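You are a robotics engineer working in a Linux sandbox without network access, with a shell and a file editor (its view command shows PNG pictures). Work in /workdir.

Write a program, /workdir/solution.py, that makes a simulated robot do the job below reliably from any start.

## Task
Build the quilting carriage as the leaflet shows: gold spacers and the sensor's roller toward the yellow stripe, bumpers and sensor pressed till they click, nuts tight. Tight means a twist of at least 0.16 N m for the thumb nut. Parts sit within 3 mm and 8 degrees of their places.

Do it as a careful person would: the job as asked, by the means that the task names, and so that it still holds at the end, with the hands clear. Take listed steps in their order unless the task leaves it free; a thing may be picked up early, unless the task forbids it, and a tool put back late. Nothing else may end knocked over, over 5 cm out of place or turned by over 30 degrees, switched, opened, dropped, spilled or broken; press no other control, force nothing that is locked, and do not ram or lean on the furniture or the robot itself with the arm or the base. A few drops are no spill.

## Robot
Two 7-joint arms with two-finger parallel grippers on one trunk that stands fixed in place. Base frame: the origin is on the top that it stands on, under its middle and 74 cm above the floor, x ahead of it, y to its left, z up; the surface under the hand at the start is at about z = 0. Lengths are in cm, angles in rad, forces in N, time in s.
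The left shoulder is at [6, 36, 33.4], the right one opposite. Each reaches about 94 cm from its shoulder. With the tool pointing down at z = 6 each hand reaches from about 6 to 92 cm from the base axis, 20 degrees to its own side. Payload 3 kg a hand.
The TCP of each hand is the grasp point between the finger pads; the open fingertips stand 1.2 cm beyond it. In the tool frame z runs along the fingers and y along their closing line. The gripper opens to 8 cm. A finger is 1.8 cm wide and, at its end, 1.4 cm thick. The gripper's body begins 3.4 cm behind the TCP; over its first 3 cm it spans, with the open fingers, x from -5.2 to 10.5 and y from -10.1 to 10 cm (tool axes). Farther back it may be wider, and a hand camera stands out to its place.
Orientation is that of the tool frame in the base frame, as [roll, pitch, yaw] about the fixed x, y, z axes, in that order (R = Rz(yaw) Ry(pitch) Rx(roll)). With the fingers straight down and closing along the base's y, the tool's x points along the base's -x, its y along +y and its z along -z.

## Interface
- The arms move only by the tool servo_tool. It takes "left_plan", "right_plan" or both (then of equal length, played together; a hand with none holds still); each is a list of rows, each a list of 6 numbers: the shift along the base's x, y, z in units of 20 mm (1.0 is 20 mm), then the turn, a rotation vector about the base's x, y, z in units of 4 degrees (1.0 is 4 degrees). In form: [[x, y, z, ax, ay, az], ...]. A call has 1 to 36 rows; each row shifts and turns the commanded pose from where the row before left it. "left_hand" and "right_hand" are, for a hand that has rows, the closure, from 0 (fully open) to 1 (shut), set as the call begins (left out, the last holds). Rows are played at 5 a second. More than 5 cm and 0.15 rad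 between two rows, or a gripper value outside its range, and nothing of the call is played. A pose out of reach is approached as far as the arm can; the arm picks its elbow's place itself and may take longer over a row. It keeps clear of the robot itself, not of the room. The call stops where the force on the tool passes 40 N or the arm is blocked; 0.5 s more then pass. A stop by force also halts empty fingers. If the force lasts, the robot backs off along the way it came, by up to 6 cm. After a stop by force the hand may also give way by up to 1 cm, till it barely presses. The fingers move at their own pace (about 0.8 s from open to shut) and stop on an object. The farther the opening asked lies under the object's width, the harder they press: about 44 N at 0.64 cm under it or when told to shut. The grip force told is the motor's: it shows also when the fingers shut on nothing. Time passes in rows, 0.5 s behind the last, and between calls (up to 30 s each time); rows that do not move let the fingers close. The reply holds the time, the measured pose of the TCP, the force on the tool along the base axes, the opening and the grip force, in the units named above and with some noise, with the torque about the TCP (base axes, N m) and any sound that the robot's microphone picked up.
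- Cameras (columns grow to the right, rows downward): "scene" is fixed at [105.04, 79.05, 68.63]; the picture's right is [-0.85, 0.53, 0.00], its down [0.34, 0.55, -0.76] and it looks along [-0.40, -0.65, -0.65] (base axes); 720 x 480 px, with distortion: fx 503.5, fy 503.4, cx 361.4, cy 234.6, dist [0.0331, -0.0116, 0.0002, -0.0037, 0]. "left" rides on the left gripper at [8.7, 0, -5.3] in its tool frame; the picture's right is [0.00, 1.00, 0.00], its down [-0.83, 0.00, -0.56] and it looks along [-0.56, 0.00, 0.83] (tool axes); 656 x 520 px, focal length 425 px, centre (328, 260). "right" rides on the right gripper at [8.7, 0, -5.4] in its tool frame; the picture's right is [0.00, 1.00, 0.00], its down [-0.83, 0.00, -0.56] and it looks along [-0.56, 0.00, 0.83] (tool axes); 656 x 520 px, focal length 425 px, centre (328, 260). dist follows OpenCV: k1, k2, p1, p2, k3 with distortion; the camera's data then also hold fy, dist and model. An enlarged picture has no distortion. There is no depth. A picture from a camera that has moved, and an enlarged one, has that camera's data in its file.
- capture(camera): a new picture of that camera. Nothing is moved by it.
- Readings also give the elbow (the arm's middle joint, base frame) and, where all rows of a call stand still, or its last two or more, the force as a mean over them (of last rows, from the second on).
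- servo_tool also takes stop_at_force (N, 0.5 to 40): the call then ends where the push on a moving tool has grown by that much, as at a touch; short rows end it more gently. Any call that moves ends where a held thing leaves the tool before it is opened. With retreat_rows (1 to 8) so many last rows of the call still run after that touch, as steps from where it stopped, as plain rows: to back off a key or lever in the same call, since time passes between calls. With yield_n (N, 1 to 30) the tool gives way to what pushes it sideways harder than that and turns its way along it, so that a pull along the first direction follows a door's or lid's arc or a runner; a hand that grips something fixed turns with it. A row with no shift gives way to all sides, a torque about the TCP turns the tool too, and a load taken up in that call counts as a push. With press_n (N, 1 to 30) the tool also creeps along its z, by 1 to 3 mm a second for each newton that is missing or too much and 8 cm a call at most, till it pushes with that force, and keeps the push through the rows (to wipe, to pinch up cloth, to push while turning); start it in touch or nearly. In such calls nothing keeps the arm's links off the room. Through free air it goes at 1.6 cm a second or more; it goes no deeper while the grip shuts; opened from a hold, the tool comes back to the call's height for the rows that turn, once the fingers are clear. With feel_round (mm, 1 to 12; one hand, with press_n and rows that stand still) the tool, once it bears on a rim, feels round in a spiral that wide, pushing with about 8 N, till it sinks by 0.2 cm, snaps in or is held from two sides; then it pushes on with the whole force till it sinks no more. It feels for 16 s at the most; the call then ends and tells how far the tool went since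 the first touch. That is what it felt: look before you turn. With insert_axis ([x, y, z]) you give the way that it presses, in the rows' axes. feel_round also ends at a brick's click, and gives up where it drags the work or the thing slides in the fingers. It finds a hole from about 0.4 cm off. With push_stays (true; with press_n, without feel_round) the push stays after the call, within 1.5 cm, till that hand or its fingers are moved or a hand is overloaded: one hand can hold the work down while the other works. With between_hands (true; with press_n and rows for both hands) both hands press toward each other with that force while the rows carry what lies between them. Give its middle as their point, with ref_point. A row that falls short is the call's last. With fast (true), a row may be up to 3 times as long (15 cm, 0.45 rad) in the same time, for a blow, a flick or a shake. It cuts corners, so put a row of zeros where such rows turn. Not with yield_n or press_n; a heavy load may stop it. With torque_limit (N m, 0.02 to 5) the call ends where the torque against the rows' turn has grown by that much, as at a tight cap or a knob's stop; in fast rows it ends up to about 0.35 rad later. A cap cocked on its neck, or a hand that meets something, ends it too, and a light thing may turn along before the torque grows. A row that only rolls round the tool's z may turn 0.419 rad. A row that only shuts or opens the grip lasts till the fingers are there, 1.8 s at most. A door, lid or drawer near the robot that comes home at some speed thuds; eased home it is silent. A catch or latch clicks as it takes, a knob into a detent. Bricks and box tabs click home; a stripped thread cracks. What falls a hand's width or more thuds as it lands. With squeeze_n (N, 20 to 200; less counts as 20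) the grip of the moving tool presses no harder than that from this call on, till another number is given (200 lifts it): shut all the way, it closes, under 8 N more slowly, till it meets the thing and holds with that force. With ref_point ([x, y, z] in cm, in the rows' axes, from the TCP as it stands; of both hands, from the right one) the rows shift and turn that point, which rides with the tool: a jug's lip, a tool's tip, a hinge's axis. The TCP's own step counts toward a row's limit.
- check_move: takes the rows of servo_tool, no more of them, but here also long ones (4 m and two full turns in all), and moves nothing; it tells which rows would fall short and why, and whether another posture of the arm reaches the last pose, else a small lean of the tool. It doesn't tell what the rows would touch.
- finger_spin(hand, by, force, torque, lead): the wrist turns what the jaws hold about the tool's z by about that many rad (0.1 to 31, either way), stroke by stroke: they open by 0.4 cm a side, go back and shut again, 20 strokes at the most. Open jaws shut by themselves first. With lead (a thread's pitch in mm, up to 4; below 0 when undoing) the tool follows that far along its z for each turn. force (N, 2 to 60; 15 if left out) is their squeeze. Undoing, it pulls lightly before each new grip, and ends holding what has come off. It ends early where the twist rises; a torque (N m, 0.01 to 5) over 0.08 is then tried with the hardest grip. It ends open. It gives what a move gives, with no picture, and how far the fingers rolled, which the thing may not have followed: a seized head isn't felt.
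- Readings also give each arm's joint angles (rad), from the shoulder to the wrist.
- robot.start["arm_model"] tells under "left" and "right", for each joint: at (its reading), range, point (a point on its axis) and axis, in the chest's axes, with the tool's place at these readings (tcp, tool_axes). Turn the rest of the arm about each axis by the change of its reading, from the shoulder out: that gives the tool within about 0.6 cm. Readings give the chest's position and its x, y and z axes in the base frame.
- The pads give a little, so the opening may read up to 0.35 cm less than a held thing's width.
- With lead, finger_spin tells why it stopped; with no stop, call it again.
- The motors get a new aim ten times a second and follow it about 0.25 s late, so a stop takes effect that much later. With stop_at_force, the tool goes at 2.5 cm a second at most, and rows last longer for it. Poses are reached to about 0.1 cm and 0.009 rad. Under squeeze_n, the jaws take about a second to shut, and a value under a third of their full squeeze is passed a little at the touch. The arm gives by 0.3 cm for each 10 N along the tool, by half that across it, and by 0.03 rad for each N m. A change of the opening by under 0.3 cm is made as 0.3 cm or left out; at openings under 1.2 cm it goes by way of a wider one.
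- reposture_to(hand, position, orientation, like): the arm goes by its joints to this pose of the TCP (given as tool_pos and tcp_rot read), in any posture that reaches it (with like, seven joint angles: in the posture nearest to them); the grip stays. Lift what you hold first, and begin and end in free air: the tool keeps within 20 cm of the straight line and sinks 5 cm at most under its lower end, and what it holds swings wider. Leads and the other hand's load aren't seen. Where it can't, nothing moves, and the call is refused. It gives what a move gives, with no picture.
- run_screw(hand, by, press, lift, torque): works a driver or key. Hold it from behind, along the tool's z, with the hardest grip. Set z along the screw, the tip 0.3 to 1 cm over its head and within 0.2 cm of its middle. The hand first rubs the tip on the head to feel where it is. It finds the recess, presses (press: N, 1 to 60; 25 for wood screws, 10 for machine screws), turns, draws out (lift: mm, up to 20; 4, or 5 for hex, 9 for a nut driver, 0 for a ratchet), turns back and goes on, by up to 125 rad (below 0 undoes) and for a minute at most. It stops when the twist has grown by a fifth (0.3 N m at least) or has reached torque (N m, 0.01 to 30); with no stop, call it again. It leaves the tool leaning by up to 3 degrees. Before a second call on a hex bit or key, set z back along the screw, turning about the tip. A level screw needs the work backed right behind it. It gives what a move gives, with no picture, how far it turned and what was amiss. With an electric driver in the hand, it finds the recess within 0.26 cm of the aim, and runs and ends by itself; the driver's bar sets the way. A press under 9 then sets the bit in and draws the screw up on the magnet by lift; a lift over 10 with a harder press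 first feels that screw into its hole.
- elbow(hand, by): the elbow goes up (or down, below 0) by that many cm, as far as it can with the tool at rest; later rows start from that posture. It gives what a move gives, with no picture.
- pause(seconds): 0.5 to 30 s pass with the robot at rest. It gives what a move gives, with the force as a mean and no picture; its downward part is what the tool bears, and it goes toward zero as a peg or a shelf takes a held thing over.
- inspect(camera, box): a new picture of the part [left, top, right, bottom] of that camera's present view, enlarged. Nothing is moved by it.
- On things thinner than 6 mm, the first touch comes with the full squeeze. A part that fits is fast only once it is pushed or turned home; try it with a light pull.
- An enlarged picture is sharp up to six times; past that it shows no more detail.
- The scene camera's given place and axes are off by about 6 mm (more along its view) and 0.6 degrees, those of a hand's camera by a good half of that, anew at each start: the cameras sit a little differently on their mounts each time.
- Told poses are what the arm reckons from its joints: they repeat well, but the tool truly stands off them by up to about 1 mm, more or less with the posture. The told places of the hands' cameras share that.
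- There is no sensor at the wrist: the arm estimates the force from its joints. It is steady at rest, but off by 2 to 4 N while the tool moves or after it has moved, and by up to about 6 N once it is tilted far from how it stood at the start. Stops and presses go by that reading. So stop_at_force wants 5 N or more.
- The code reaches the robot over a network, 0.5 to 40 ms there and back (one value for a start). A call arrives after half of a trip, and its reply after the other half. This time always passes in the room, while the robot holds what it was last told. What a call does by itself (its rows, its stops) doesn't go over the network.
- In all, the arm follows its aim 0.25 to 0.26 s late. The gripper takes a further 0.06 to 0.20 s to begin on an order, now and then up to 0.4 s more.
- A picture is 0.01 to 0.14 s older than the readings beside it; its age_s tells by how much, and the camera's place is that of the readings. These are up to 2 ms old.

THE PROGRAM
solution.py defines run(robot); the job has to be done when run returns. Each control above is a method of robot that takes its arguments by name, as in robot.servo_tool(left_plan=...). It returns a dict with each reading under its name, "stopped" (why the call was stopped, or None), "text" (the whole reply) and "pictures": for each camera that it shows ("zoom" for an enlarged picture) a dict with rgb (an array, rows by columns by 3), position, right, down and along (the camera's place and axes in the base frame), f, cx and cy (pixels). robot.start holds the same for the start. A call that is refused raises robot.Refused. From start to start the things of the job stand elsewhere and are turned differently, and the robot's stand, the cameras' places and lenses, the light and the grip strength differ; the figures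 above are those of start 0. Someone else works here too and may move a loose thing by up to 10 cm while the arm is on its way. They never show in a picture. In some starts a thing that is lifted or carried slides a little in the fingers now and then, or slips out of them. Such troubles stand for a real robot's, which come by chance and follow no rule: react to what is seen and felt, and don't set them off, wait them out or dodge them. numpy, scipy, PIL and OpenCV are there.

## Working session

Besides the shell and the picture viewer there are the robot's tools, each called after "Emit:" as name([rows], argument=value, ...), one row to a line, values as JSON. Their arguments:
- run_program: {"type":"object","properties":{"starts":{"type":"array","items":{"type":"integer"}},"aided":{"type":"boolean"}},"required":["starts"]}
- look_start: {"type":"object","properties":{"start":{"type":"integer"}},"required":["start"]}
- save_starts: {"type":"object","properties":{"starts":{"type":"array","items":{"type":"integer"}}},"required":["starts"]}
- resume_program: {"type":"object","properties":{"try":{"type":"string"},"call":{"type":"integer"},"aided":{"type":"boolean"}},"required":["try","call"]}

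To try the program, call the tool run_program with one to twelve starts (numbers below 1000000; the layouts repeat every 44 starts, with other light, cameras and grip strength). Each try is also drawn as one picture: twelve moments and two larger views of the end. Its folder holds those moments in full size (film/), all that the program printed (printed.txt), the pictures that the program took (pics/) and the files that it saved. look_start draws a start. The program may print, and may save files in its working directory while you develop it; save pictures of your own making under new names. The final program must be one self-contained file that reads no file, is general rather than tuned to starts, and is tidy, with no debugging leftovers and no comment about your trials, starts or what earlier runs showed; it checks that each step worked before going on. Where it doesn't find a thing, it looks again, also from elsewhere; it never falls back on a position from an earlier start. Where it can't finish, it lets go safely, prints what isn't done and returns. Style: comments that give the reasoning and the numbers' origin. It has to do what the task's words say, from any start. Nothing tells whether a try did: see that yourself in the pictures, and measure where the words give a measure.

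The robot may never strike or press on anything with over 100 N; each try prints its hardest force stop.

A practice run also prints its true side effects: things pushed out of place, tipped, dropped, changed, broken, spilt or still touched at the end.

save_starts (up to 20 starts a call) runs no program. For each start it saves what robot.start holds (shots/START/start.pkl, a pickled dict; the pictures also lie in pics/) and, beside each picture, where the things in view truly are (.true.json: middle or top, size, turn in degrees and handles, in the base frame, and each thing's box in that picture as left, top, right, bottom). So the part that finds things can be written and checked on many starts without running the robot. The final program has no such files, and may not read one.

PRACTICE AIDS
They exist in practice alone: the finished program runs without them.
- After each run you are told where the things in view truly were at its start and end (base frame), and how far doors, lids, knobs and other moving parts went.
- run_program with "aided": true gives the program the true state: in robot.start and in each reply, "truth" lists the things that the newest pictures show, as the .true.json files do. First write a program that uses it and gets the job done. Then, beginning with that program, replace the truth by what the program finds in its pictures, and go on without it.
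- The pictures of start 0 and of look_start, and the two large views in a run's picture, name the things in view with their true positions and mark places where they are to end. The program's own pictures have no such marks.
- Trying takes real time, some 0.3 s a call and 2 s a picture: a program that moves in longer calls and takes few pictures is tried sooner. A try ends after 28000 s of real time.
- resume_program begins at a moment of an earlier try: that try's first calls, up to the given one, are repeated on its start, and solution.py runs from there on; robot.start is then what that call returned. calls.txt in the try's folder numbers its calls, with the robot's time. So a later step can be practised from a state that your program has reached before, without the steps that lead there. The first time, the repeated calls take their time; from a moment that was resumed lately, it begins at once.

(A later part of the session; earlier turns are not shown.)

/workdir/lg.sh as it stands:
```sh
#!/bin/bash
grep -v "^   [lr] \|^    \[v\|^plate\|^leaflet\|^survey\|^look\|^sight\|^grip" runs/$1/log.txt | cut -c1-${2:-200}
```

```bash
cd /workdir && cat src/k_build.py src/x_drop.py
```

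```text
# ---------------------------------------------------------------- getting about and looking round

def fit_plate(view, shape, guess, loosely=False):
    """The plate's pose from one wide picture, or None; `loosely` while the camera's own pose is in doubt."""
    play = (1, 1, 0.6, 1, 1, 2) if loosely else (1, 1, 0.05, 0.05, 0.05, 2)
    edges = EdgeSearch(view, guess.p, 2.0)
    starts = [edges.slide(shape, rough @ Pose(z * UP, turn_z(turn))) for rough in (guess, spot_plate([view])) if rough is not None
              for z in ((-0.6, 0, 0.6) if loosely else (0,)) for turn in (-3, -1.5, 0, 1.5, 3)]
    starts = [pose for _, pose in sorted(starts, key=lambda item: -item[0])[:5]]
    support, pose = best_fit(view, shape, starts, play, reaches=(0.4, 0.4, 0.3, 0.3, 0.2, 0.15, 0.1, 0.08))
    log("plate", round(support, 2), pose.p, round(pose.yaw, 2))
    return pose if support > (0.65 if loosely else 0.5) else None


def solve_mount(sightings):
    """The camera's correction and the plate's pose that make (told camera, plate, doubt) sightings agree."""
    def plate(x):
        return Pose(x[6:9], spin([x[10], x[11], 0]) @ turn_z(x[9]))

    def misses(x):
        out = [x[:3] / 0.35, x[3:6] / 0.006, x[8:9] / 0.1, x[10:] / 0.003]    # the stated play of mounts and arms
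        for told, seen, doubt in sightings:
            miss = plate(x).inverse() @ told @ Pose(x[:3], spin(x[3:6])) @ told.inverse() @ seen
            out += [miss.p / doubt, Rotation.from_matrix(miss.R).as_rotvec() / 0.002]
        return np.concatenate(out)

    x = least_squares(misses, np.r_[np.zeros(6), sightings[0][1].p, sightings[0][1].yaw, 0, 0], x_scale="jac").x
    x = least_squares(misses, x, x_scale="jac", loss="soft_l1").x
    log("calib", x.round(3), np.abs(misses(x)[9:]).max().round(2), len(sightings))
    if np.abs(misses(x)[9:]).max() > 10:
        raise Trouble("the plate did not stay put while a camera was calibrated")
    return Pose(x[:3], spin(x[3:6])), Pose(x[6:9], turn_z(x[9]))


class Rig:
    """The two arms at the table. One works at a time while the other waits at its side."""

    def __init__(self, robot):
        self.robot = robot
        self.arms = [Arm(robot, "left"), Arm(robot, "right")]
        self.world = None
        self.grip = None    # on what is being carried
        self.plate_moved = False
        self.tours = 0
        self.failures = []    # the places where fetching a part went wrong

    def park(self, arm):
        """Takes a hand aside and unwinds its arm. Where no straight way leads there, it rises and goes by its joints."""
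        if not arm.parked:
            aside = Stance(arm.shoulder * [1, 1, 0] + [33, 22 * arm.sign, 34], 20 * arm.sign)
            path = self.world.route(arm, aside)
            rises = ([arm.stance.at_height(z)] for z in (36, 30, 24))
            arm.move(path or next(filter(arm.can_follow, rises), [arm.stance]))
            if (not path or abs(arm.joints[2]) > 0.4) and not arm.reposture(aside) and not path:
                raise Trouble(f"the {arm.side} hand cannot be taken aside")
            arm.parked = True

    def go(self, arm, goal, opening=None):
        """Takes a hand to a stance, if there is a way there."""
        for other in self.arms:
            if other is not arm:
                self.park(other)
        path = self.world.route(arm, goal, [self.grip.part] if self.grip else [])
        if path is not None:
            arm.move(path, opening)
            if arm.sag > 4:
                arm.lift_elbow()
        return path is not None

    def face(self, point, distance, leans=(10, 25, -10, 45, -25), unlike=()):
        """Aims a hand camera at a point, with the least moving and from another side than the views `unlike`."""
        for arm in self.arms:
            # Long travel winds up the third joint, and that swings the elbow down toward the leaflet.
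            if abs(arm.joints[2]) > 1.0:
                self.park(arm)
        options, posts = [], self.world.posts()
        for arm, yaw, (rank, lean) in itertools.product(self.arms, range(0, 360, 20), enumerate(leans)):
            # The fingers hide the picture's foot, so the point is put a little above its middle.
            stance = Stance.placing(CAMERA_AT + distance * (CAMERA_LOOKS + [0.1, 0, 0.07]), point, yaw, lean)
            stance.yaw = arm.unwound(stance.p, yaw)
            eye = stance.pose(CAMERA_AT)
            if arm.slack(stance) > 0.5 and all(angle_between(eye - point, view.camera.p - point) > 18 for view in unlike) \
                    and self.world.hand_room(arm, stance, posts) > 1.5:
                cost = abs(stance.yaw - arm.stance.yaw) / 6 + flat_distance(stance.p, arm.stance.p) / 3 + 20 * rank
                options.append((cost + 12 * arm.parked + 4 * max(0, 4 - arm.slack(stance)), len(options), arm, stance))
        refusals = dict.fromkeys(self.arms, 0)
        for _, _, arm, stance in sorted(options):
            if refusals[arm] < 4 and self.go(arm, stance):
                return arm
            refusals[arm] += 1
        raise Trouble("no hand camera gets a view of the place")

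    def find_plate(self):
        """Finds the plate in the start's pictures, else in new ones from higher up."""
        plate = spot_plate([View(picture) for picture in self.robot.start["pictures"].values()])
        for out in (0, 10, -8):
            if plate is not None:
                break
            views = [View(self.robot.capture(camera="scene")["pictures"]["scene"])]
            for arm in self.arms:
                arm.move([arm.stance.at_height(38), Stance([42 + out, 8 + 24 * arm.sign, 42], -20 * arm.sign, 10)])
                views.append(arm.look())
            plate = spot_plate(views)
        if plate is None:
            raise Trouble("the carriage plate is not to be seen")
        self.world = World(plate)

    def check_plate(self):
        """Measures the plate anew, for it is not fixed."""
        world, views = self.world, []
        shape = plate_shape([(*world.plate.pose.local([x, y, 0])[:2], r, top) for part in world.fitted for x, y, r, top in part.posts()])
        for distance in (28, 28, 38):
            views.append(self.face(world.on_plate((0, 0), 2), distance, unlike=views).look())
            pose = fit_plate(views[-1], shape, world.plate.pose)
            if pose is not None:
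                self.plate_moved = False
                return world.move_plate(Pose(pose.p * [1, 1, 0], turn_z(pose.yaw)))
        raise Trouble("the carriage plate is not to be seen")

    def calibrate(self, arm):
        """Finds how the camera truly sits on the hand.

        The hand turns over the plate about its own axis. That moves the last joint alone, so the
        arm's errors stay the same; two leaning views, in which they do not, tell the camera's height.
        """
        over, views, sightings = self.world.on_plate((0, 0), 17), [], []
        for turn, lean in ((-130, 0), (-45, 0), (45, 0), (130, 0), (130, 22), (130, -18)):
            stance = Stance(over, arm.middle_yaw(over) - turn * arm.sign, lean)
            if self.go(arm, stance.shifted(0.3 * lean * heading(stance.yaw))):
                views.append(arm.look())
                pose = fit_plate(views[-1], plate_shape(), sightings[-1][1] if sightings else self.world.plate.pose, loosely=True)
                if pose is not None:
                    sightings.append((views[-1].told, pose, 0.06 if lean else 0.015))
                    self.world.plate.pose = Pose(pose.p * [1, 1, 0], turn_z(pose.yaw))
        if len(sightings) < 4:
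            raise Trouble(f"too few views of the plate to calibrate the {arm.side} camera")
        arm.correction, plate = solve_mount(sightings)
        arm.mat = np.median([view.mat for view in views], 0)
        # The plate lies on z = 0, so the height found for it is the arm's own error.
        arm.bias = arm.bias - plate.p[2] * UP
        arm.read(arm.reply)
        arm.take_stock()
        self.world.plate.pose = Pose(plate.p * [1, 1, 0], plate.R)

    def view_of(self, point):
        """A wide picture round a point, about 13 px to the cm, in a list; empty if no camera gets there."""
        try:
            return [self.face(point, 33, leans=(22, 8, -10, 40, -25)).look()]
        except Trouble as trouble:
            print(f"one place was left out of the tour: {trouble}")
            return []

    def tour(self):
        """Eight pictures spread over the working area; each tour looks from other places."""
        offset = ((0, 0), (3, 8), (-4, -7))[self.tours % 3]
        self.tours += 1
        stops = [(x, y) for k, y in enumerate((42, 15, -12, -39)) for x in ((-11, 10) if k % 2 else (10, -11))]
        return [view for stop in stops for view in self.view_of(self.world.on_plate(np.add(stop, offset), 0))]

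    def fill_gaps(self, views):
        """Adds pictures of the largest patches of the working area that the views show badly or not at all."""
        world = self.world
        points = world.plate.pose([[x, y, 1] for x in range(-28, 25, 2) for y in range(-54, 53, 2)])
        points, known = points[(world.leaflet_room(points) > 1) & (points[:, 0] > 0)], 0
        for _ in range(6):
            for view in views[known:]:
                hidden = view.sample(view.silhouette(world.leaflet_sheet()), view.project(points)[None])[0] > 0
                points = points[~view.shows(points, border=25) | hidden | (np.linalg.norm(points - view.camera.p, axis=1) > 55)]
                if len(points) < 6:
                    return
            near, known = np.linalg.norm(points[:, None] - points, axis=2) < 10, len(views)
            patch = near[near.sum(1).argmax()]
            if patch.sum() < 6:
                return
            log("gap", points[patch].mean(0), patch.sum(), len(points))
            views += self.view_of(points[patch].mean(0))
            if patch.all():
                return
            points = points[~patch]

    def survey(self):
        """Looks over the table and lists what is on it."""
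        world, views = self.world, self.tour()
        world.leaflet = find_leaflet(views, world)
        self.fill_gaps(views)
        world.boards = [find_board(views, world, HOLDER, HOLDER_HALF, HOLDER_TOP, 1),
                        find_board(views, world, TRAY, TRAY_HALF, TRAY_TOP, -1)]
        world.chart = table_chart(world, 2)
        world.bare, world.cloth = bare_mat(views, world.chart), cloth_map(views, world.chart)
        world.parts, world.bumps = find_parts(views, world), []
        log("survey", [(part.kind.name[:4], round(float(part.score), 2), part.pose.p[:2].round().tolist()) for part in world.parts if part.score > 0.3])


def run(robot):
    job = Job(robot)
    rng = np.random.default_rng(int(abs(robot.start["left_tool_pos"][0]) * 100))
    sight0, dropped = Job.sight, set()
    current = [None]
    def tell(arm, kind):
        T = robot.capture(camera=arm.side).get("truth", [])
        P = job.world.plate.pose
        log("TRUTH", [(P.local(t["centre"]).round(1).tolist(), t["tilt"]) for t in T if kind.name.split()[-1] in t["name"] and job.world.plate.outside(np.array(t["centre"])) < 6])
    def sight1(self, mark, pose):
        kind, arm = self.grip.part.kind, self.grip.arm
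        if kind in (NUT, WASHER, WHEEL) and current[0] not in dropped and (kind is not WHEEL or rng.random() < 0.4):
            dropped.add(current[0])
            mode = rng.random()
            if mode < 0.3:
                arm.move([arm.stance.shifted([rng.normal() * 0.1, rng.normal() * 0.1, rng.uniform(-1, 1)])])
                arm.set_fingers(arm.gap + 1)
            else:
                P = job.world.plate.pose
                at = P([*(current[0].at + rng.normal(size=2) * 1.2 if mode < 0.6 else rng.uniform(-1, 1, 2) * (8, 12)), 9])
                arm.move([arm.stance.at_height(9), Stance(at, arm.stance.yaw)])
                if mode > 0.8:
                    arm.move([arm.stance.shifted(5 * heading(rng.uniform(0, 360)))], arm.gap + 1.5, shift=2.5)
                else:
                    arm.set_fingers(arm.gap + 1)
                if flat_distance(arm.pose.p, pose.p) > 2:
                    self.placed = None
            log("DROP", round(mode, 2), job.world.plate.pose.local(arm.pose.p))
            arm.move([arm.stance.at_height(16)])
            tell(arm, kind)
            raise Missing("INJECTED drop")
        return sight0(self, mark, pose)
    Job.sight = sight1
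    job.insist(job.find_plate, 3)
    for arm in job.arms[::-1]:
        job.insist(lambda: job.calibrate(arm), 3)
    job.insist(job.survey, 3)
    # the nuts are only started and given one chunk, to save time
    global THREAD
    for slot in leaflet_order():
        current[0] = slot
        if not job.insist(lambda: job.fit(slot), 7):
            log("LOST", slot)
            job.placed = None
            job.insist(lambda: job.recover(None), 2)
            if slot.kind not in (WASHER, NUT):
                break
    job.insist(job.withdraw, 2)
    log("DONE", round(time.time() - T0))
```

```bash
cd /workdir && cat src/l_job.py
```

```text
# ---------------------------------------------------------------- handling the parts

class Blocked(Trouble):
    """There is no room for the fingers."""


class Handler(Rig):
    """Measures loose parts, picks them up and lays them down."""

    def close_look(self, arm, part, views, reach):
        """Adds a close picture of a part to `views` and locates the part in them: (score, pose)."""
        near = part.pose.p
        views.append(arm.look(near, part.kind.radius + reach + 0.5))
        score, pose = locate(views, part.kind, near, self.world, reach, part.pose if part.located else None)
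        log("look", part.kind.name, round(score, 2), pose.p, round(pose.tilt), len(views))
        show(views[-1], [(part.kind.shape, pose)], "look")
        return score, pose

    def examine(self, part):
        """Measures a part, and its close neighbours, since the fingers must pass between them."""
        views = []
        # A clear sighting scores 1.1 to 1.5 and bare ground under 0.6. Steel on its rim needs a second side.
        for needed in (1.05, 0.8, 0.75):
            arm = self.face(part.pose.p, 19, unlike=views)
            score, pose = self.close_look(arm, part, views, 1.6)
            if score > needed or (score < 0.45 and len(views) > 1):
                break
        if score <= needed:
            self.world.parts.remove(part)
            raise Missing(f"no {part.kind.name} where one was expected")
        part.pose, part.located, part.doubtful = pose, True, False
        for other in self.neighbours(part):
            if not other.located:
                score, found = self.close_look(arm, other, [], 1.6)
                if score > 1.0:
                    other.pose, other.located = found, True

    def neighbours(self, part):
        """The loose parts that leave less than a finger's thickness and its play beside a part, the nearest first."""
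        gaps = {other: flat_distance(other.pose.p, part.pose.p) - other.kind.radius - part.kind.radius
                for other in self.world.parts if other is not part and not other.doubtful}
        return sorted((other for other in gaps if gaps[other] < 2.6), key=gaps.get)

    def get_over(self, part, slot):
        """Brings an open hand over a part by the best plan that the arm can follow. Gives that plan."""
        refused = []
        for grip, landing in plans(self.world, part, slot, self.arms):
            sort = (grip.arm, landing is None, grip.rough)
            if refused.count(sort) < 3:
                log("plan", grip.arm.side, grip.stance.p, round(grip.stance.yaw), grip.stance.lean, round(grip.opening, 1), round(grip.room, 2), "ROUGH" * grip.rough, landing and (landing.stance.p, round(landing.stance.yaw), landing.stance.lean, round(grip.tilt(landing.stance.lean)), landing.hole), round(time.time() - T0))
                if self.go(grip.arm, grip.stance.shifted(5 * UP), grip.opening) and grip.arm.can_follow([grip.stance]):
                    return grip, landing
                refused.append(sort)
        raise Blocked(f"the fingers cannot get at a {part.kind.name}")

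    def take(self, part, slot):
        """Picks a part up, with a last look from just above it. Gives the landing planned for it, if any."""
        views = []
        for _ in range(4):
            grip, landing = self.get_over(part, slot)
            arm, before = grip.arm, part.pose
            score, pose = self.close_look(arm, part, views, 0.6)
            if score < 0.6:
                self.world.parts.remove(part)
                raise Missing(f"a {part.kind.name} has been moved")
            # On its rim steel shows little from some sides; then the first measure stands.
            if score > 0.9:
                part.pose = pose
            turned = min(angle_between(part.pose.axis, sign * before.axis) for sign in (1, -1))
            if np.linalg.norm(part.pose.p - before.p) < 0.3 and turned < 7:
                break
        else:
            raise Trouble(f"a {part.kind.name} does not lie still")
        goal = grip.stance.shifted(part.pose.p - before.p)
        arm.approach(goal, (2.6, 1.9))
        if arm.feel(goal) and arm.pose.p[2] > goal.p[2] + 0.25:
            raise Missing(f"the fingers met something on the way down to a {part.kind.name}")
        if grip.held.p[2] > DEEPEST + 0.1 and part.kind is WASHER:
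            arm.feel(goal.shifted(-0.8 * UP), step=0.1)
        self.close_on(grip)
        return landing

    def close_on(self, grip):
        arm, part = grip.arm, grip.part
        planned = grip.held.p[1]
        grip.held = arm.pose.inverse() @ part.pose
        grip.held.p[1] = planned    # the fingers centre it between them
        arm.set_fingers(0)
        # The pads give by up to 0.35 cm; a hexagon may turn from its corners onto its flats.
        least = 1.0 if grip.rough else min(grip.width, part.kind.width) - 0.4
        if not least < arm.gap < grip.width + 0.2:
            raise Missing(f"the fingers did not close on a {part.kind.name}")
        self.grip, arm.holding = grip, True
        arm.move([arm.stance.shifted(1.2 * UP)], shift=0.4)
        arm.move([arm.stance.shifted(2.5 * UP)], shift=1.2)

    def check_grip(self, view):
        """Measures how the part sits in the fingers: as it was taken, sunk by its weight, or slid any way."""
        grip, shape, tool = self.grip, self.grip.part.kind.shape, view.tool
        taken = tool @ grip.held
        sunk = [taken.shifted(-by * UP) for by in (-0.2, 0.15, 0.3, 0.45, 0.6, 0.8)]
        slid = [tool @ Pose(grip.held.p + (x, 0, z), spin([0, np.radians(pitch), 0]) @ grip.held.R)
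                for x in (-0.3, 0, 0.3) for z in (-0.25, 0, 0.25, 0.5) for pitch in (-15, 0, 15)]
        support, pose = 0.0, taken
        for starts, play in (([taken], (0.06, 0.06, 0.06, 1, 3, 3)), (sunk, (0.03, 0.06, 0.15, 1, 3, 3)), (slid, (0.2, 0.06, 0.2, 2, 8, 3))):
            fit = best_fit(view, shape, starts, play, frame=tool.R)
            log("grip", round(fit[0], 2), (tool.inverse() @ fit[1]).p - grip.held.p, round(angle_between(fit[1].axis, taken.axis), 1))
            # One picture tells little about the distance, so a freer fit is believed only if it is clearly better.
            if fit[0] > support + 0.13:
                support, pose = fit
        if support < 0.45:
            raise Trouble(f"a {grip.part.kind.name} cannot be made out in the fingers")
        grip.held = tool.inverse() @ pose

    def sight(self, mark, pose):
        """One picture of the held part and of a stud's tip or a hole under it. Gives where that is."""
        arm = self.grip.arm
        view = arm.look((arm.pose(self.grip.held.p) + pose.p) / 2, 3.8)
        self.check_grip(view)
        starts = [pose.shifted([x, y, 0]) for x, y in itertools.product((0, -0.25, 0.25, -0.5, 0.5), repeat=2)]
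        support, found = best_fit(view, mark, starts, (0.3, 0.3, 0.01, 0.01, 0.01, 0.01))
        log("sight", round(support, 2), found.p - pose.p)
        show(view, [(self.grip.part.kind.shape, arm.pose @ self.grip.held), (mark, found)], "sight")
        if support < 0.4:
            raise Missing("a stud or hole is not where it was")
        return found.p

    def let_go(self, rest):
        """Opens the fingers just clear of the part and lifts them off."""
        grip, self.grip = self.grip, None
        grip.part.pose = rest
        grip.arm.lift_off(grip.width + 0.9)

    def stand_in_hole(self, landing):
        """Feels a bumper's stem into a hole of the holder board."""
        grip, arm = self.grip, self.grip.arm
        seen = self.sight(holes_shape(0.475), Pose(landing.hole))
        if grip.tilt(landing.stance.lean) > 25:
            raise Trouble("a bumper has turned in the fingers")
        # The camera looks almost level here and cannot tell the range. So the board's known place
        # gives the first guess along the line of sight, and the stem tries nearer and farther.
        ray = unit(seen - arm.pose(CAMERA_AT))
        hole = seen + ray * ((landing.hole - seen) @ ray)
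        for farther in (0, 0.25, -0.25, 0.5, -0.5):
            goal = Stance.placing(grip.held(STEM_TIP), hole + farther * unit(ray * [1, 1, 0]), landing.stance.yaw, landing.stance.lean)
            arm.approach(goal, (1.0, 0.55, 0.25))
            if not arm.feel(goal.shifted(-0.5 * UP), step=0.15) or arm.pose.p[2] < goal.p[2] - 0.25:
                return log("stem", farther, hole - landing.hole)
            arm.move([arm.stance.shifted(0.6 * UP)])
        raise Trouble("a bumper's stem missed the holder's hole")

    def set_down(self, landing, surely_free=False):
        arm, goal = self.grip.arm, landing.stance
        if not self.go(arm, goal.shifted(3 * UP)):
            self.world.bumps.append([*landing.rest.p[:2], 2.0, 0.0])
            raise Trouble("there is no way to the place for setting a part down")
        if landing.hole is not None:
            self.stand_in_hole(landing)
        # A part that has slid in the fingers mostly touches under 0.5 cm early; more may be something in the way.
        elif arm.feel(goal, step=0.25) and arm.pose.p[2] > goal.p[2] + 0.8 and not surely_free:
            self.world.bumps.append([*landing.rest.p[:2], 4.0, 3.0])
            raise Missing("the place for setting a part down is taken")
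        self.let_go(landing.rest)

    def put_away(self):
        """Lays down what is held, as level as the hand can: in a free place, or else where it came from."""
        grip = self.grip
        lean = min(range(-30, 41, 10), key=lambda lean: abs(lean) if grip.part.kind is BUMPER or grip.rough else grip.tilt(lean))
        for landing in itertools.islice(flat_landings(self.world, grip, lean), 1):
            try:
                return self.set_down(landing)
            except Trouble:
                if not grip.arm.holding:
                    raise
                grip.arm.move([grip.arm.stance.shifted(3 * UP)])
        self.set_down(Landing(grip.stance, grip.origin), surely_free=True)

    def make_room(self, part):
        """Takes a neighbour out of the way of a part that the fingers cannot get at."""
        for other in self.neighbours(part):
            try:
                self.examine(other)
                return self.set_down(self.take(other, None))
            except Blocked:
                continue
        raise Blocked(f"the fingers cannot get at a {part.kind.name}")

    def search_tops(self, kind):
        """Looks closely for a fallen part on the fitted wheels and the sensor, which the survey leaves out."""
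        world = self.world
        twins = [part.pose.p for part in world.fitted if part.kind is kind]
        for base in [part for part in world.fitted if part.kind in (SENSOR, WHEEL)]:
            top = base.pose.p + (base.kind.face + kind.below) * UP
            view = self.face(top, 19).look(top, 4.5)
            places = [top] + [top + 1.8 * heading(turn) for turn in range(0, 360, 60)]
            found = [locate([view], kind, place, world, 1.0) for place in places]
            score, pose = max([(score, pose) for score, pose in found if all(flat_distance(pose.p, twin) > 0.6 for twin in twins)],
                              key=lambda fit: fit[0], default=(0, None))
            log("top", base.pose.p, round(score, 2), pose and pose.p, pose and round(pose.tilt))
            show(view, [(kind.shape, pose)] if pose else [], "top")
            if score > 0.65:
                world.parts.append(Part(kind, pose, score, located=True))

    def choose(self, slot):
        """The handiest part for a slot. While there is only a faint sign of one, the search goes on."""
        def cost(part):
            return self.failures_near(part) + 1.5 * part.doubtful + 2 * max(0, 0.6 - part.score) \
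                - 0.5 * part.located + flat_distance(part.pose.p, slot.pose(self.world).p) / 60

        def candidates():
            return [part for part in self.world.parts if part.kind is slot.kind]

        if all(part.doubtful for part in candidates()):
            self.survey()
        if all(part.doubtful or part.score < 0.45 or self.failures_near(part) for part in candidates()):
            self.search_tops(slot.kind)
        if not candidates():
            raise Trouble(f"no {slot.kind.name} is to be seen")
        return min(candidates(), key=cost)

    def failures_near(self, part):
        return sum(flat_distance(point, part.pose.p) < 2 for point in self.failures)

    def fetch(self, slot):
        """Gets a part into the fingers, level and ready for its slot; it is laid down anew as often as that takes."""
        part = self.choose(slot)
        try:
            for _ in range(6):
                self.examine(part)
                try:
                    landing = self.take(part, slot)
                except Blocked:
                    self.make_room(part)
                    continue
                if landing is None:
                    return
                self.set_down(landing)
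            raise Trouble(f"a {slot.kind.name} would not lie level")
        except Trouble:
            self.failures.append(part.pose.p)
            raise


# ---------------------------------------------------------------- building

THREAD = 37.0    # rad from where a nut takes to where it seats: 0.73 cm
TORQUE = 0.28    # N m: the task's 0.16 and the 0.1 by which the wrist's reading may be off; the fingers slip at 0.3 to 0.4


class Job(Handler):
    def __init__(self, robot):
        super().__init__(robot)
        self.placed = None    # the grip by which a part was brought to the slot in work, till it has been checked there

    def mount(self, slot):
        """Fits the held part and lets go of it."""
        grip, arm, kind, world = self.grip, self.grip.arm, slot.kind, self.world
        stance, low = mounting_stance(world, grip, slot), np.array([0, 0, -kind.below])
        mark = world.plate.pose @ Pose([*slot.at, slot.entry])
        # The camera looks under the part at about 45 degrees, so that hovers a good radius over the mark.
        hover = 2.5 if kind is SENSOR else max(2.0, kind.radius + 0.8)
        try:
            if stance is None or not self.go(arm, Stance.placing(grip.held(low), mark.p + hover * UP, stance.yaw)):
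                raise Trouble(f"there is no way to the place of the {slot}")
        finally:    # a part that slips out over its stud may fall onto it
            self.placed = grip if slot.on_stud and flat_distance(arm.pose.p, mark.p) < 2 else None
        point = self.sight(slot.mark, mark)
        if grip.tilt() > (4 if kind is NUT else 12):
            raise Trouble(f"a {kind.name} has turned in the fingers")
        lean = -grip.pitch() if grip.tilt() > 3 and kind is not NUT else 0
        yaw = stance.yaw + (wrap(mark.yaw - (arm.pose @ grip.held).yaw) if kind is SENSOR else 0)
        entry = Stance.placing(grip.held(low), point, yaw, lean)
        seated = entry.shifted((slot.seat - slot.entry + kind.shoulder - kind.below) * UP)
        arm.sounds = ""
        arm.approach(entry, (1.0, 0.55, 0.25))
        if kind is NUT:
            self.start_nut(entry)
            return self.screw_down(arm, np.r_[point[:2], seated.p[2]], THREAD)
        # Chamfers pull the part in from 1.5 mm off, which takes about 10 N against the arm's give.
        arm.feel(entry.shifted(-min(0.9, entry.p[2] - seated.p[2] - 0.25) * UP), 12, step=0.15)
        entered = self.feel_round(entry.p[2] - 0.3)
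        if not slot.on_stud:    # its catch may be what holds it up; the click will tell
            self.press_home(seated)
        elif entered:
            arm.feel(arm.stance.at_height(release_height(grip, slot)))
        else:
            raise Trouble(f"a {kind.name} did not go onto its stud")
        self.placed = grip
        self.let_go(slot.pose(world))

    def feel_round(self, height):
        """Feels round with a part that stands on a rim, which leaves the hand over `height`. Tells whether it went in."""
        arm = self.grip.arm
        if arm.pose.p[2] > height:
            arm.play([arm.aim] * 3, press_n=8, feel_round=4)
            log("ROUND", short(arm.reply)[0], arm.pose.p[2] - height)
            arm.take_stock()
        return arm.pose.p[2] <= height

    def start_nut(self, entry):
        """Sets the held nut on its stud's chamfer, where it stays by itself."""
        arm = self.grip.arm
        if not arm.feel(entry.shifted(-0.8 * UP), step=0.15) or arm.pose.p[2] > entry.p[2] + 0.3:
            raise Missing("a thumb nut did not come to rest on its stud")
        log("nut touch", arm.pose.p - entry.p)
        if not self.feel_round(entry.p[2] - NUT_START / 3):
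            raise Trouble("a thumb nut did not go onto its stud")
        self.grip, arm.holding = None, False
        arm.move([arm.stance.at_height(arm.pose.p[2] - 0.06)])    # 2 N of the arm's give, for the thread to take

    def press_home(self, seated):
        """Presses till the catch snaps. The arm gives 0.3 cm for each 10 N, so the aim lies under the seat."""
        arm = self.grip.arm
        for force in (30, 38):
            arm.feel(arm.stance.at_height(seated.p[2] - 1.9), force, step=0.15)
            if "snap" in arm.sounds or "click" in arm.sounds:
                break
        else:
            raise Trouble(f"the {self.grip.part.kind.name} did not click")
        if not arm.reply["stopped"]:
            arm.move([arm.stance.at_height(arm.pose.p[2] + 0.1)])

    def screw_down(self, arm, seat, way):
        """Runs the nut between the fingers down about `way` rad, tightens it and lifts off. `seat` is the TCP's last place."""
        turned = 0.0
        while turned < THREAD + 35:
            # Weak fingers slip on the ribs at about TORQUE. Once they have had a good try at that, less will do.
            rolled, tight = arm.spin(10.0, TORQUE if turned < way + 10 else 0.8 * TORQUE)
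            turned += max(rolled, 2.0)
            if arm.gap < NUT.width - 0.4:
                raise Missing("the fingers lost a thumb nut")
            if tight and turned > way - 4:    # any earlier, it has only caught on something
                log("TIGHT", turned)
                return arm.lift_off(NUT.width + 0.9)
            # The hand wanders by up to 1 mm a stroke; it would drag the loose plate along or climb off the nut.
            height = max(0, way - turned) * PITCH / (2 * np.pi)
            arm.move([Stance(seat + height * UP, arm.stance.yaw)], NUT.width + 0.9)
        raise Trouble("a thumb nut does not get tight")

    def come_back(self, slot):
        """Returns over a part that was left on its stud when something went wrong. A nut is screwed on from there."""
        self.check_plate()
        arm, seat = self.placed.arm, slot.pose(self.world).p + DEPTHS[slot.kind] * UP
        stance = Stance(seat + 0.4 * UP, arm.middle_yaw(seat) + 45 * arm.sign)
        if not self.go(arm, stance.shifted(5 * UP), slot.kind.width + 1.4):
            raise Trouble(f"there is no way to the place of the {slot}")
        if slot.kind is NUT:
            if not arm.feel(stance):
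                arm.set_fingers(NUT.width - 0.8)
            if abs(arm.gap - NUT.width) > 0.4:
                self.placed = None
                raise Missing("a thumb nut has come off its stud")
            self.screw_down(arm, seat, 0)

    def check_seat(self, slot):
        """Looks whether the part just let go sits in its place, and whether the plate has moved."""
        world, kind, seated = self.world, slot.kind, slot.pose(self.world)
        arm, part = self.placed.arm, self.placed.part
        view = arm.look(seated.p, 3.4)
        edges, flat = EdgeSearch(view, seated.p, 1.2), (0.3, 0.3, 0.01, 1, 1, 10)
        starts = [edges.slide(kind.shape, seated @ Pose(R=turn_z(turn)))[1] for turn in ((0, 15, 30, 45) if kind is GOLD else (0,))]
        support, pose = best_fit(view, kind.shape, starts + [seated], flat)
        log("VERIFY", slot, round(support, 2), pose.p - seated.p, round(pose.tilt, 1), round(wrap(pose.yaw - seated.yaw)))
        show(view, [(kind.shape, pose)], "verify")
        if slot.on_stud:    # what has clicked sits
            # Seen aslant, a part that hangs too high seems to lie beside the stud's tip, or a nut beside its wheel.
            shape, z = (WHEEL.shape, 3.0) if kind is NUT else (STUD, STUD_TOP)
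            starts = [Pose([pose.p[0] + x, pose.p[1] + y, z]) for x, y in itertools.product((0, -0.3, 0.3), repeat=2)]
            seen, axis = best_fit(view, shape, starts, flat)
            log("axis", round(seen, 2), round(flat_distance(axis.p, pose.p), 2))
            if support < 0.5 or flat_distance(axis.p, pose.p) > 0.25:
                # A nut may be on its thread, so it must not be pulled. Anything else counts as loose again.
                self.placed = self.placed if kind is NUT else None
                raise Missing(f"the {slot} does not sit right")
        part.pose, self.placed = seated, None
        world.parts = [other for other in world.parts if other is not part]
        world.fitted.append(part)
        self.plate_moved = kind is NUT or flat_distance(pose.p, seated.p) > 0.35

    def recover(self, trouble):
        """Gets the hands empty and clear after a step went wrong, and looks round again if things have moved."""
        if self.grip is not None and not self.grip.arm.holding:
            self.grip = None
        for arm in self.arms:
            if arm.pose.p[2] < 8.5:
                if not arm.holding:
                    arm.set_fingers(max(arm.opening, min(arm.gap + 1, FULL_GAP)))
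                arm.move([arm.stance.at_height(9)], shift=1)
        if self.grip is not None:
            self.placed = None
            self.put_away()
        if isinstance(trouble, Missing) and self.placed is None:
            self.check_plate()
            self.survey()

    def insist(self, step, tries):
        """Does a step, recovering from what goes wrong in it or in the recovery itself. Tells whether it was done."""
        trouble = None
        for _ in range(tries):
            try:
                if trouble is not None:
                    self.recover(trouble)
                step()
                return True
            except (Trouble, self.robot.Refused) as new:
                log("TROUBLE", new)
                print(f"trouble: {new}")
                trouble = new
        return False

    def fit(self, slot):
        log("=====", slot, max(arm.reply["time_s"] for arm in self.arms), round(time.time() - T0))
        if self.placed is None:
            if self.plate_moved:
                self.check_plate()
            self.fetch(slot)
            self.mount(slot)
        else:
            self.come_back(slot)
        self.check_seat(slot)

    def withdraw(self):
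        """Leaves the hands empty and clear of the work."""
        self.recover(None)
        for arm in self.arms if self.world else ():
            self.park(arm)

    def build(self):
        """Works through the leaflet as far as it gets. Gives the slots that stay empty."""
        left, right = self.arms
        todo = leaflet_order()
        if all(self.insist(step, 3) for step in (self.find_plate, lambda: self.calibrate(right), lambda: self.calibrate(left), self.survey)):
            while todo and self.insist(lambda: self.fit(todo[0]), 10):
                todo.pop(0)
        if not self.insist(self.withdraw, 3):
            print("the hands could not be taken clear")
        log("GIVEUP" if todo else "DONE", round(time.time() - T0))
        return todo


def run(robot):
    todo = Job(robot).build()
    print("not done: " + "; ".join(map(str, todo)) if todo else "the carriage is built")
```

```bash
cd /workdir && ls runs/ | tail -30; ./lg.sh 029_start19 220 | grep -v "^spin\|^calib\|^gap\|^ELBOW\|^UNWIND" | sed -n '/===== thumb nut/,$p' | head -120
```

```text
024_start5
024_start51
024_start55
024_start6
024_start60
024_start64
024_start86
024_start9
025_start13
025_start14
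025_start16
025_start42
025_start60
025_start8
026_start17
026_start18
027_start17
028_start18
029_start15
029_start19
029_start21
029_start22
029_start23
029_start24
029_start26
029_start27
029_start28
029_start29
029_start30
029_start31
===== thumb nut at (5.5, 7.5) on the plate 1001.5 1161
plan left [70.45 28.1   1.66] -105 0.0 3.9 0.67  None 1165
DROP 0.56 [5.5  7.22 8.97]
TRUTH [([7.0, 2.5, 1.8], 180)]
TROUBLE INJECTED drop
===== thumb nut at (5.5, 7.5) on the plate 1022.8 1181
TROUBLE a thumb nut has come off its stud
===== thumb nut at (5.5, 7.5) on the plate 1077.2 1232
plan left [58.92 40.37  2.85] 15 0.0 3.9 0.38  None 1238
nut touch [ 0.02  0.02 -0.16]
TIGHT 37.613
VERIFY thumb nut at (5.5, 7.5) on the plate 0.84 [-0.18 -0.02  0.  ] 0.7 0
axis 0.51 0.03
===== thumb nut at (5.5, -7.5) on the plate 1265.6 1609
plan left [64.82 19.53  2.62] -105 15.0 3.9 0.16  (array([59.36, -8.76,  2.83]), -90, -19.0, 146, None) 1617
plan left [59.58 -9.36  2.49] -105 -25.0 3.9 0.16  (array([ 52.84, -10.37,   2.73]), -120, 36.0, 119, None) 1641
plan left [53.81 -8.81  2.49] -120 -25.0 3.9 0.16  (array([ 58.84, -10.37,   2.73]), -120, 36.0, 119, None) 1666
plan left [59.55 -9.66  2.49] -120 -25.0 3.9 0.16  (array([ 52.84, -10.37,   2.73]), -120, 36.0, 119, None) 1691
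plan left [53.4  -9.61  2.49] -120 -25.0 3.9 0.16  (array([ 58.84, -10.37,   2.73]), -120, 36.0, 119, None) 1717
plan left [59.92 -8.71  2.49] -120 -25.0 3.9 0.16  (array([ 52.84, -10.37,   2.73]), -120, 36.0, 119, None) 1744
TROUBLE a thumb nut would not lie level
===== thumb nut at (5.5, -7.5) on the plate 1413.9 1762
plan left [53.28 40.32  2.85] -120 0.0 3.9 0.38  None 1766
DROP 0.37 [ 4.07 -8.13  9.04]
TRUTH [([5.5, 7.5, 5.0], 0)]
TROUBLE INJECTED drop
===== thumb nut at (5.5, -7.5) on the plate 1436.8 1784
TROUBLE a thumb nut has come off its stud
===== thumb nut at (5.5, -7.5) on the plate 1490.7 1836
plan right [59.15  7.18  2.43] 45 0.0 3.9 0.16  (array([ 61.16, -13.23,   2.75]), 60, 36.0, 144, None) 1844
plan right [ 60.7  -14.02   2.49] 60 -25.0 3.9 0.16  (array([60.9 , -6.64,  2.73]), 90, 36.0, 119, None) 1872
plan right [60.93 -7.61  2.49] 120 -25.0 3.9 0.16  (array([ 60.39, -12.78,   2.73]), 120, 36.0, 119, None) 1894
plan right [ 60.96 -13.69   2.49] 120 -25.0 3.9 0.16  (array([60.39, -6.78,  2.73]), 120, 36.0, 119, None) 1917
plan right [60.73 -7.76  2.49] 120 -25.0 3.9 0.16  (array([ 60.39, -12.78,   2.73]), 120, 36.0, 119, None) 1939
plan right [ 61.53 -14.75   2.49] 120 -25.0 3.9 0.16  (array([62.39, -8.78,  2.73]), 120, 36.0, 119, None) 1961
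TROUBLE a thumb nut would not lie level
===== thumb nut at (5.5, -7.5) on the plate 1645.7 1979
plan left [43.22 50.23  2.07] 12 30.0 3.9 0.18  (array([50.94, 62.35,  1.98]), 30, 46.0, 5, None) 1986
plan left [51.04 62.31  1.65] 15 0.0 3.9 3.7  None 2006
nut touch [-0.03  0.04 -0.16]
TIGHT 37.613
VERIFY thumb nut at (5.5, -7.5) on the plate 0.83 [-0.15 -0.1   0.  ] 0.7 0
axis 0.54 0.05
===== thumb nut at (-5.5, 7.5) on the plate 1860.9 2349
top [57.64 16.75  1.85] 0.85 [57.57 15.01  2.42] 70
top [63.08 24.29  3.  ] 0.68 [63.04 25.28  5.15] 91
top [63.2   9.29  3.  ] 0.67 [63.24 10.39  6.29] 92
top [52.08 24.2   3.  ] -0.01 [51.82 23.75  2.05] 0
top [52.2  9.2  3. ] 0.01 [50.88 10.21  5.21] 75
TROUBLE no thumb nut where one was expected
===== thumb nut at (-5.5, 7.5) on the plate 1978.6 2500
top [57.67 16.73  1.85] 0.8 [57.66 15.05  2.42] 70
top [63.12 24.27  3.  ] 0.64 [64.47 23.99  5.21] 76
top [63.22  9.27  3.  ] 0.55 [63.26  7.96  3.62] 109
top [52.12 24.2   3.  ] 0.8 [52.26 23.94  2.21] 13
top [52.22  9.2   3.  ] 0.83 [52.39  8.96  2.2 ] 13
TROUBLE no thumb nut where one was expected
===== thumb nut at (-5.5, 7.5) on the plate 2103.7 2659
top [57.65 16.76  1.85] 0.92 [57.8  15.7   4.12] 69
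top [63.09 24.3   3.  ] 0.58 [62.46 24.45  3.55] 91
top [63.21  9.31  3.  ] 0.58 [62.72  9.93  5.46] 93
top [52.09 24.22  3.  ] -0.03 [52.28 23.71  2.26] 20
top [52.21  9.22  3.  ] -0.01 [52.04  8.91  2.25] 19
TROUBLE no thumb nut where one was expected
===== thumb nut at (-5.5, 7.5) on the plate 2239.0 2891
top [57.61 16.78  1.85] 0.88 [57.79 15.7   4.12] 69
top [63.06 24.32  3.  ] 0.57 [62.83 25.34  6.29] 93
top [63.17  9.32  3.  ] 0.58 [63.12 10.39  6.29] 93
top [52.06 24.23  3.  ] 0.02 [52.07 23.59  2.05] 0
top [52.17  9.23  3.  ] -0.01 [52.17  8.99  2.25] 19
TROUBLE no thumb nut where one was expected
===== thumb nut at (-5.5, 7.5) on the plate 2373.4 3149
top [57.62 16.77  1.85] 0.87 [57.53 15.62  4.12] 70
top [63.06 24.31  3.  ] 0.64 [64.46 23.98  5.21] 75
top [63.17  9.31  3.  ] 0.57 [64.06  9.55  3.54] 90
top [52.07 24.23  3.  ] 0.44 [51.83 23.4   2.36] 93
top [52.17  9.23  3.  ] 0.8 [52.72  8.51  2.33] 51
TROUBLE no thumb nut where one was expected
===== thumb nut at (-5.5, 7.5) on the plate 2509.7 3526
top [57.63 16.78  1.85] 0.89 [57.72 15.7   4.11] 68
top [63.07 24.32  3.  ] 0.58 [62.98 25.24  5.44] 90
top [63.2   9.32  3.  ] 0.59 [62.71  9.96  5.46] 93
top [52.07 24.23  3.  ] -0.0 [52.01 23.89  3.25] 0
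top [52.2   9.24  3.  ] -0.03 [52.17  8.96  3.25] 0
plan left [53.92 -8.82  2.49] -105 -25.0 3.9 0.16  (array([ 54.65, -16.37,   2.73]), -120, 36.0, 119, None) 3786
plan left [ 55.76 -14.7    2.49] -120 -25.0 3.9 0.16  (array([ 54.65, -10.37,   2.73]), -120, 36.0, 119, None) 3815
plan left [55.76 -8.48  2.49] -120 -25.0 3.9 0.16  (array([ 54.65, -14.37,   2.73]), -120, 36.0, 119, None) 3845
plan left [ 55.17 -13.62   2.49] -120 -25.0 3.9 0.16  (array([52.65, -8.37,  2.73]), -120, 36.0, 119, None) 3876
plan left [53.23 -7.58  2.49] -120 -25.0 3.9 0.16  (array([ 54.65, -14.37,   2.73]), -120, 36.0, 119, None) 3906
plan left [ 55.28 -13.25   2.49] -120 -25.0 3.9 0.16  (array([52.65, -8.37,  2.73]), -120, 36.0, 119, None) 3937
TROUBLE a thumb nut would not lie level
===== thumb nut at (-5.5, 7.5) on the plate 2729.8 3956
top [57.63 16.78  1.85] 0.86 [57.59 15.    2.42] 70
top [63.07 24.32  3.  ] 0.66 [63.05 25.34  5.15] 91
top [63.2   9.32  3.  ] 0.7 [63.22 10.31  5.15] 92
top [52.07 24.23  3.  ] -0.04 [51.96 23.38  2.3 ] 28
top [52.2   9.24  3.  ] 0.03 [50.88  9.47  5.21] 75
TROUBLE the fingers cannot get at a thumb nut
LOST thumb nut at (-5.5, 7.5) on the plate
===== thumb nut at (-5.5, -7.5) on the plate 2795.0 4248
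TROUBLE the fingers cannot get at a thumb nut
===== thumb nut at (-5.5, -7.5) on the plate 2802.1 4284
top [57.63 16.78  1.85] 0.86 [57.58 15.01  2.42] 70
top [63.07 24.32  3.  ] 0.65 [62.99 25.32  5.15] 91
top [63.2   9.32  3.  ] 0.7 [63.27 10.35  5.46] 92
top [52.07 24.23  3.  ] 0.49 [52.55 23.86  2.34] 91
top [52.2   9.24  3.  ] 0.03 [51.98  8.68  2.05] 0
TROUBLE the fingers cannot get at a thumb nut
===== thumb nut at (-5.5, -7.5) on the plate 2882.4 4611
top [57.63 16.78  1.85] 0.88 [57.86 15.64  4.12] 70
top [63.07 24.32  3.  ] 0.63 [63.06 25.33  5.15] 91
top [63.2   9.32  3.  ] 0.69 [63.24 10.28  5.15] 92
top [52.07 24.23  3.  ] 0.04 [51.8  23.62  2.05] 0
top [52.2   9.24  3.  ] 0.03 [50.87 10.18  5.21] 75
TROUBLE the fingers cannot get at a thumb nut
===== thumb nut at (-5.5, -7.5) on the plate 2961.3 4883
top [57.63 16.78  1.85] 0.86 [57.59 15.01  2.42] 70
top [63.07 24.32  3.  ] 0.67 [63.02 25.3   5.15] 91
top [63.2   9.32  3.  ] 0.7 [63.22 10.29  5.16] 92
top [52.07 24.23  3.  ] -0.04 [53.76 23.68  2.34] 91
```

```bash
cd /workdir && for s in 15 19 21 22 23 24; do echo "#### $s"; grep -h "^=====\|^DROP\|^TRUTH\|^TROUBLE\|^LOST\|^VERIFY\|^axis" runs/029_start$s/log.txt | sed -n '/===== washer/,$p' | sed '/===== thumb/,$d' | grep -v "^=====\|INJECTED" | sed 's/ on the plate//; s/TROUBLE/T/; s/ where one was expected//' | cut -c1-170 | uniq -c | sed 's/^ *1 //'; done
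```

```text
#### 15
DROP 0.1 [5.35 7.62 8.15]
TRUTH [([3.0, 13.9, 0.6], 27)]
VERIFY washer at (5.5, 7.5) 0.36 [ 0.02 -0.02  0.  ] 0.0 0
axis 0.69 0.05
T the washer at (5.5, 7.5) does not sit right
VERIFY washer at (5.5, 7.5) 0.75 [-0.01  0.03 -0.  ] 0.3 0
axis 0.82 0.03
DROP 0.97 [  4.81 -12.93   9.03]
TRUTH [([5.5, 7.7, 4.0], 0), ([5.3, -10.6, 1.2], 180)]
T a washer has been moved
VERIFY washer at (5.5, -7.5) 0.89 [ 0.05 -0.08 -0.  ] 0.4 0
axis 0.77 0.06
DROP 0.75 [-0.24 -6.91  8.93]
TRUTH [([5.4, 7.6, 4.0], 0), ([5.2, -10.6, 1.2], 180), ([5.5, -7.5, 4.0], 0), ([-0.3, -6.9, 1.2], 0)]
VERIFY washer at (-5.5, 7.5) 0.91 [-0.02 -0.07 -0.  ] 0.5 0
axis 0.87 0.0
T the fingers cannot get at a washer
      3 T no washer
T a washer has been moved
      2 T no washer
LOST washer at (-5.5, -7.5)
#### 19
DROP 0.11 [5.49 7.75 7.83]
TRUTH [([4.7, 10.8, 1.2], 180), ([1.2, 17.7, 2.2], 0), ([-4.4, 17.8, 2.2], 0), ([-10.0, 17.9, 2.2], 0)]
VERIFY washer at (5.5, 7.5) 0.32 [ 0.05 -0.02  0.  ] 0.0 0
axis 0.9 0.05
T the washer at (5.5, 7.5) does not sit right
VERIFY washer at (5.5, 7.5) 0.81 [-0.07 -0.03 -0.  ] 0.3 0
axis 0.81 0.03
DROP 0.74 [ 7.86 -5.26  9.04]
TRUTH [([5.3, 7.5, 4.0], 180), ([12.8, -5.0, 0.2], 180), ([-4.5, 17.8, 2.2], 0), ([-10.1, 17.8, 2.2], 0)]
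VERIFY washer at (5.5, -7.5) 0.86 [ 0.05 -0.03 -0.  ] 0.6 0
axis 0.77 0.03
DROP 0.85 [-9.32  1.7   9.02]
TRUTH [([5.4, 7.5, 4.0], 180), ([5.5, -7.6, 4.0], 180), ([-7.4, 3.4, 1.2], 0), ([-10.0, 17.8, 2.2], 0)]
VERIFY washer at (-5.5, 7.5) 0.85 [-0.   -0.09 -0.  ] 0.5 0
axis 0.9 0.06
DROP 0.36 [-6.34 -6.91  8.94]
TRUTH [([5.3, 7.5, 4.0], 180), ([5.4, -7.6, 4.0], 180), ([-5.6, 7.4, 4.0], 0), ([-0.6, -4.6, 1.2], 0)]
VERIFY washer at (-5.5, -7.5) 0.35 [ 0.02 -0.05  0.  ] 0.1 0
axis 0.87 0.03
T the washer at (-5.5, -7.5) does not sit right
VERIFY washer at (-5.5, -7.5) 0.85 [ 0.04  0.03 -0.  ] 0.2 0
axis 0.91 0.02
#### 21
DROP 0.48 [5.79 7.76 8.97]
TRUTH [([12.9, 7.7, 0.2], 0)]
VERIFY washer at (5.5, 7.5) 0.35 [ 0.01 -0.03  0.  ] 0.0 0
axis 0.89 0.04
T the washer at (5.5, 7.5) does not sit right
VERIFY washer at (5.5, 7.5) 0.86 [-0.03  0.05 -0.  ] 0.5 0
axis 0.86 0.07
DROP 0.14 [ 5.54 -7.55  8.11]
TRUTH [([5.5, -7.5, 4.8], 41), ([5.4, 7.6, 4.0], 0)]
VERIFY washer at (5.5, -7.5) 0.51 [ 0.11 -0.14 -0.  ] 0.2 0
axis 0.58 0.02
DROP 0.71 [ -6.16 -11.5    9.02]
TRUTH [([5.5, -7.6, 4.8], 41), ([5.4, 7.5, 4.0], 0), ([-6.2, -11.6, 1.2], 0)]
VERIFY washer at (-5.5, 7.5) 0.76 [-0.09  0.03 -0.  ] 0.0 0
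axis 0.85 0.06
DROP 0.2 [-5.59 -7.49  7.75]
TRUTH [([5.5, -7.5, 4.8], 41), ([5.4, 7.6, 4.0], 0), ([-5.6, 7.6, 4.0], 0), ([-5.5, -7.4, 4.0], 0)]
VERIFY washer at (-5.5, -7.5) 0.8 [ 0.03 -0.   -0.  ] 0.1 0
axis 0.89 0.02
#### 22
DROP 0.63 [ 1.88 -0.52  9.  ]
TRUTH [([-2.2, -4.4, 1.2], 180), ([0.9, 17.8, 2.2], 0), ([-4.7, 17.7, 2.2], 0), ([-10.3, 17.6, 2.2], 0)]
VERIFY washer at (5.5, 7.5) 0.86 [ 0.02  0.11 -0.  ] 0.1 0
axis 0.8 0.09
DROP 0.49 [ 7.39 -5.95  9.01]
TRUTH [([12.3, -7.0, 0.2], 180), ([5.6, 7.6, 4.0], 0), ([-4.6, 17.7, 2.2], 0), ([-10.2, 17.6, 2.2], 0)]
VERIFY washer at (5.5, -7.5) 0.92 [-0.02 -0.06 -0.  ] 0.3 0
axis 0.85 0.07
DROP 0.72 [0.04 0.04 9.02]
TRUTH [([5.6, -7.5, 4.0], 180), ([5.6, 7.6, 4.0], 0), ([0.2, 0.2, 3.0], 0), ([-10.2, 17.6, 2.2], 0)]
VERIFY washer at (-5.5, 7.5) 0.85 [ 0.01 -0.01 -0.  ] 0.4 0
axis 0.9 0.01
      2 T the fingers cannot get at a washer
      5 T no washer
LOST washer at (-5.5, -7.5)
#### 23
DROP 0.55 [6.46 6.71 8.96]
TRUTH [([7.0, 6.9, 4.0], 0)]
VERIFY washer at (5.5, 7.5) 0.91 [ 1.43 -0.68 -0.  ] 0.2 0
axis 0.37 0.22
DROP 0.11 [ 5.5  -7.5   8.54]
TRUTH [([7.0, 6.9, 4.0], 0), ([5.5, -7.5, 4.0], 0)]
VERIFY washer at (5.5, -7.5) 0.86 [-0.02 -0.01 -0.  ] 0.5 0
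axis 0.83 0.03
DROP 0.98 [-7.2  12.56  9.02]
TRUTH [([7.0, 6.9, 4.0], 0), ([5.5, -7.5, 4.0], 0), ([-2.7, 10.5, 1.2], 0)]
VERIFY washer at (-5.5, 7.5) 0.79 [ 0.03  0.03 -0.  ] 0.2 0
axis 0.89 0.04
DROP 0.6 [-5.77 -7.36  9.04]
TRUTH [([7.0, 6.9, 4.0], 0), ([5.5, -7.5, 4.0], 0), ([-5.6, 7.5, 4.0], 0)]
VERIFY washer at (-5.5, -7.5) 0.38 [-0.   -0.02  0.  ] 0.0 0
axis 0.79 0.04
T the washer at (-5.5, -7.5) does not sit right
VERIFY washer at (-5.5, -7.5) 0.87 [ 0.01 -0.01 -0.  ] 0.3 0
axis 0.89 0.02
#### 24
DROP 0.21 [5.67 7.48 7.44]
TRUTH [([5.5, 7.5, 4.0], 0)]
VERIFY washer at (5.5, 7.5) 0.86 [ 0.07  0.   -0.  ] 0.1 0
axis 0.89 0.08
DROP 0.62 [ 5.65 -9.47  9.04]
TRUTH [([5.7, -9.5, 4.0], 0), ([5.4, 7.5, 4.0], 0)]
VERIFY washer at (5.5, -7.5) 0.41 [ 0.01 -0.02  0.  ] 0.1 0
axis 0.8 0.05
T the washer at (5.5, -7.5) does not sit right
VERIFY washer at (5.5, -7.5) 0.63 [ 0.14  0.04 -0.  ] 0.2 0
axis 0.87 0.14
DROP 0.67 [ 6.72 -4.15  8.97]
TRUTH [([5.9, -9.7, 4.0], 0), ([5.5, 7.4, 4.0], 0), ([5.4, -7.6, 4.1], 9), ([6.7, -4.1, 1.2], 0)]
VERIFY washer at (-5.5, 7.5) 0.85 [-0.    0.04 -0.  ] 0.5 0
axis 0.92 0.04
      3 T no washer
DROP 0.99 [ -0.98 -11.87   8.98]
TRUTH [([0.9, -8.8, 1.2], 0), ([5.4, 7.4, 4.0], 0), ([5.4, -7.6, 4.0], 0), ([-5.6, 7.4, 4.0], 0)]
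VERIFY washer at (-5.5, -7.5) 0.82 [-0.07 -0.04 -0.  ] 0.5 0
axis 0.86 0.02
```

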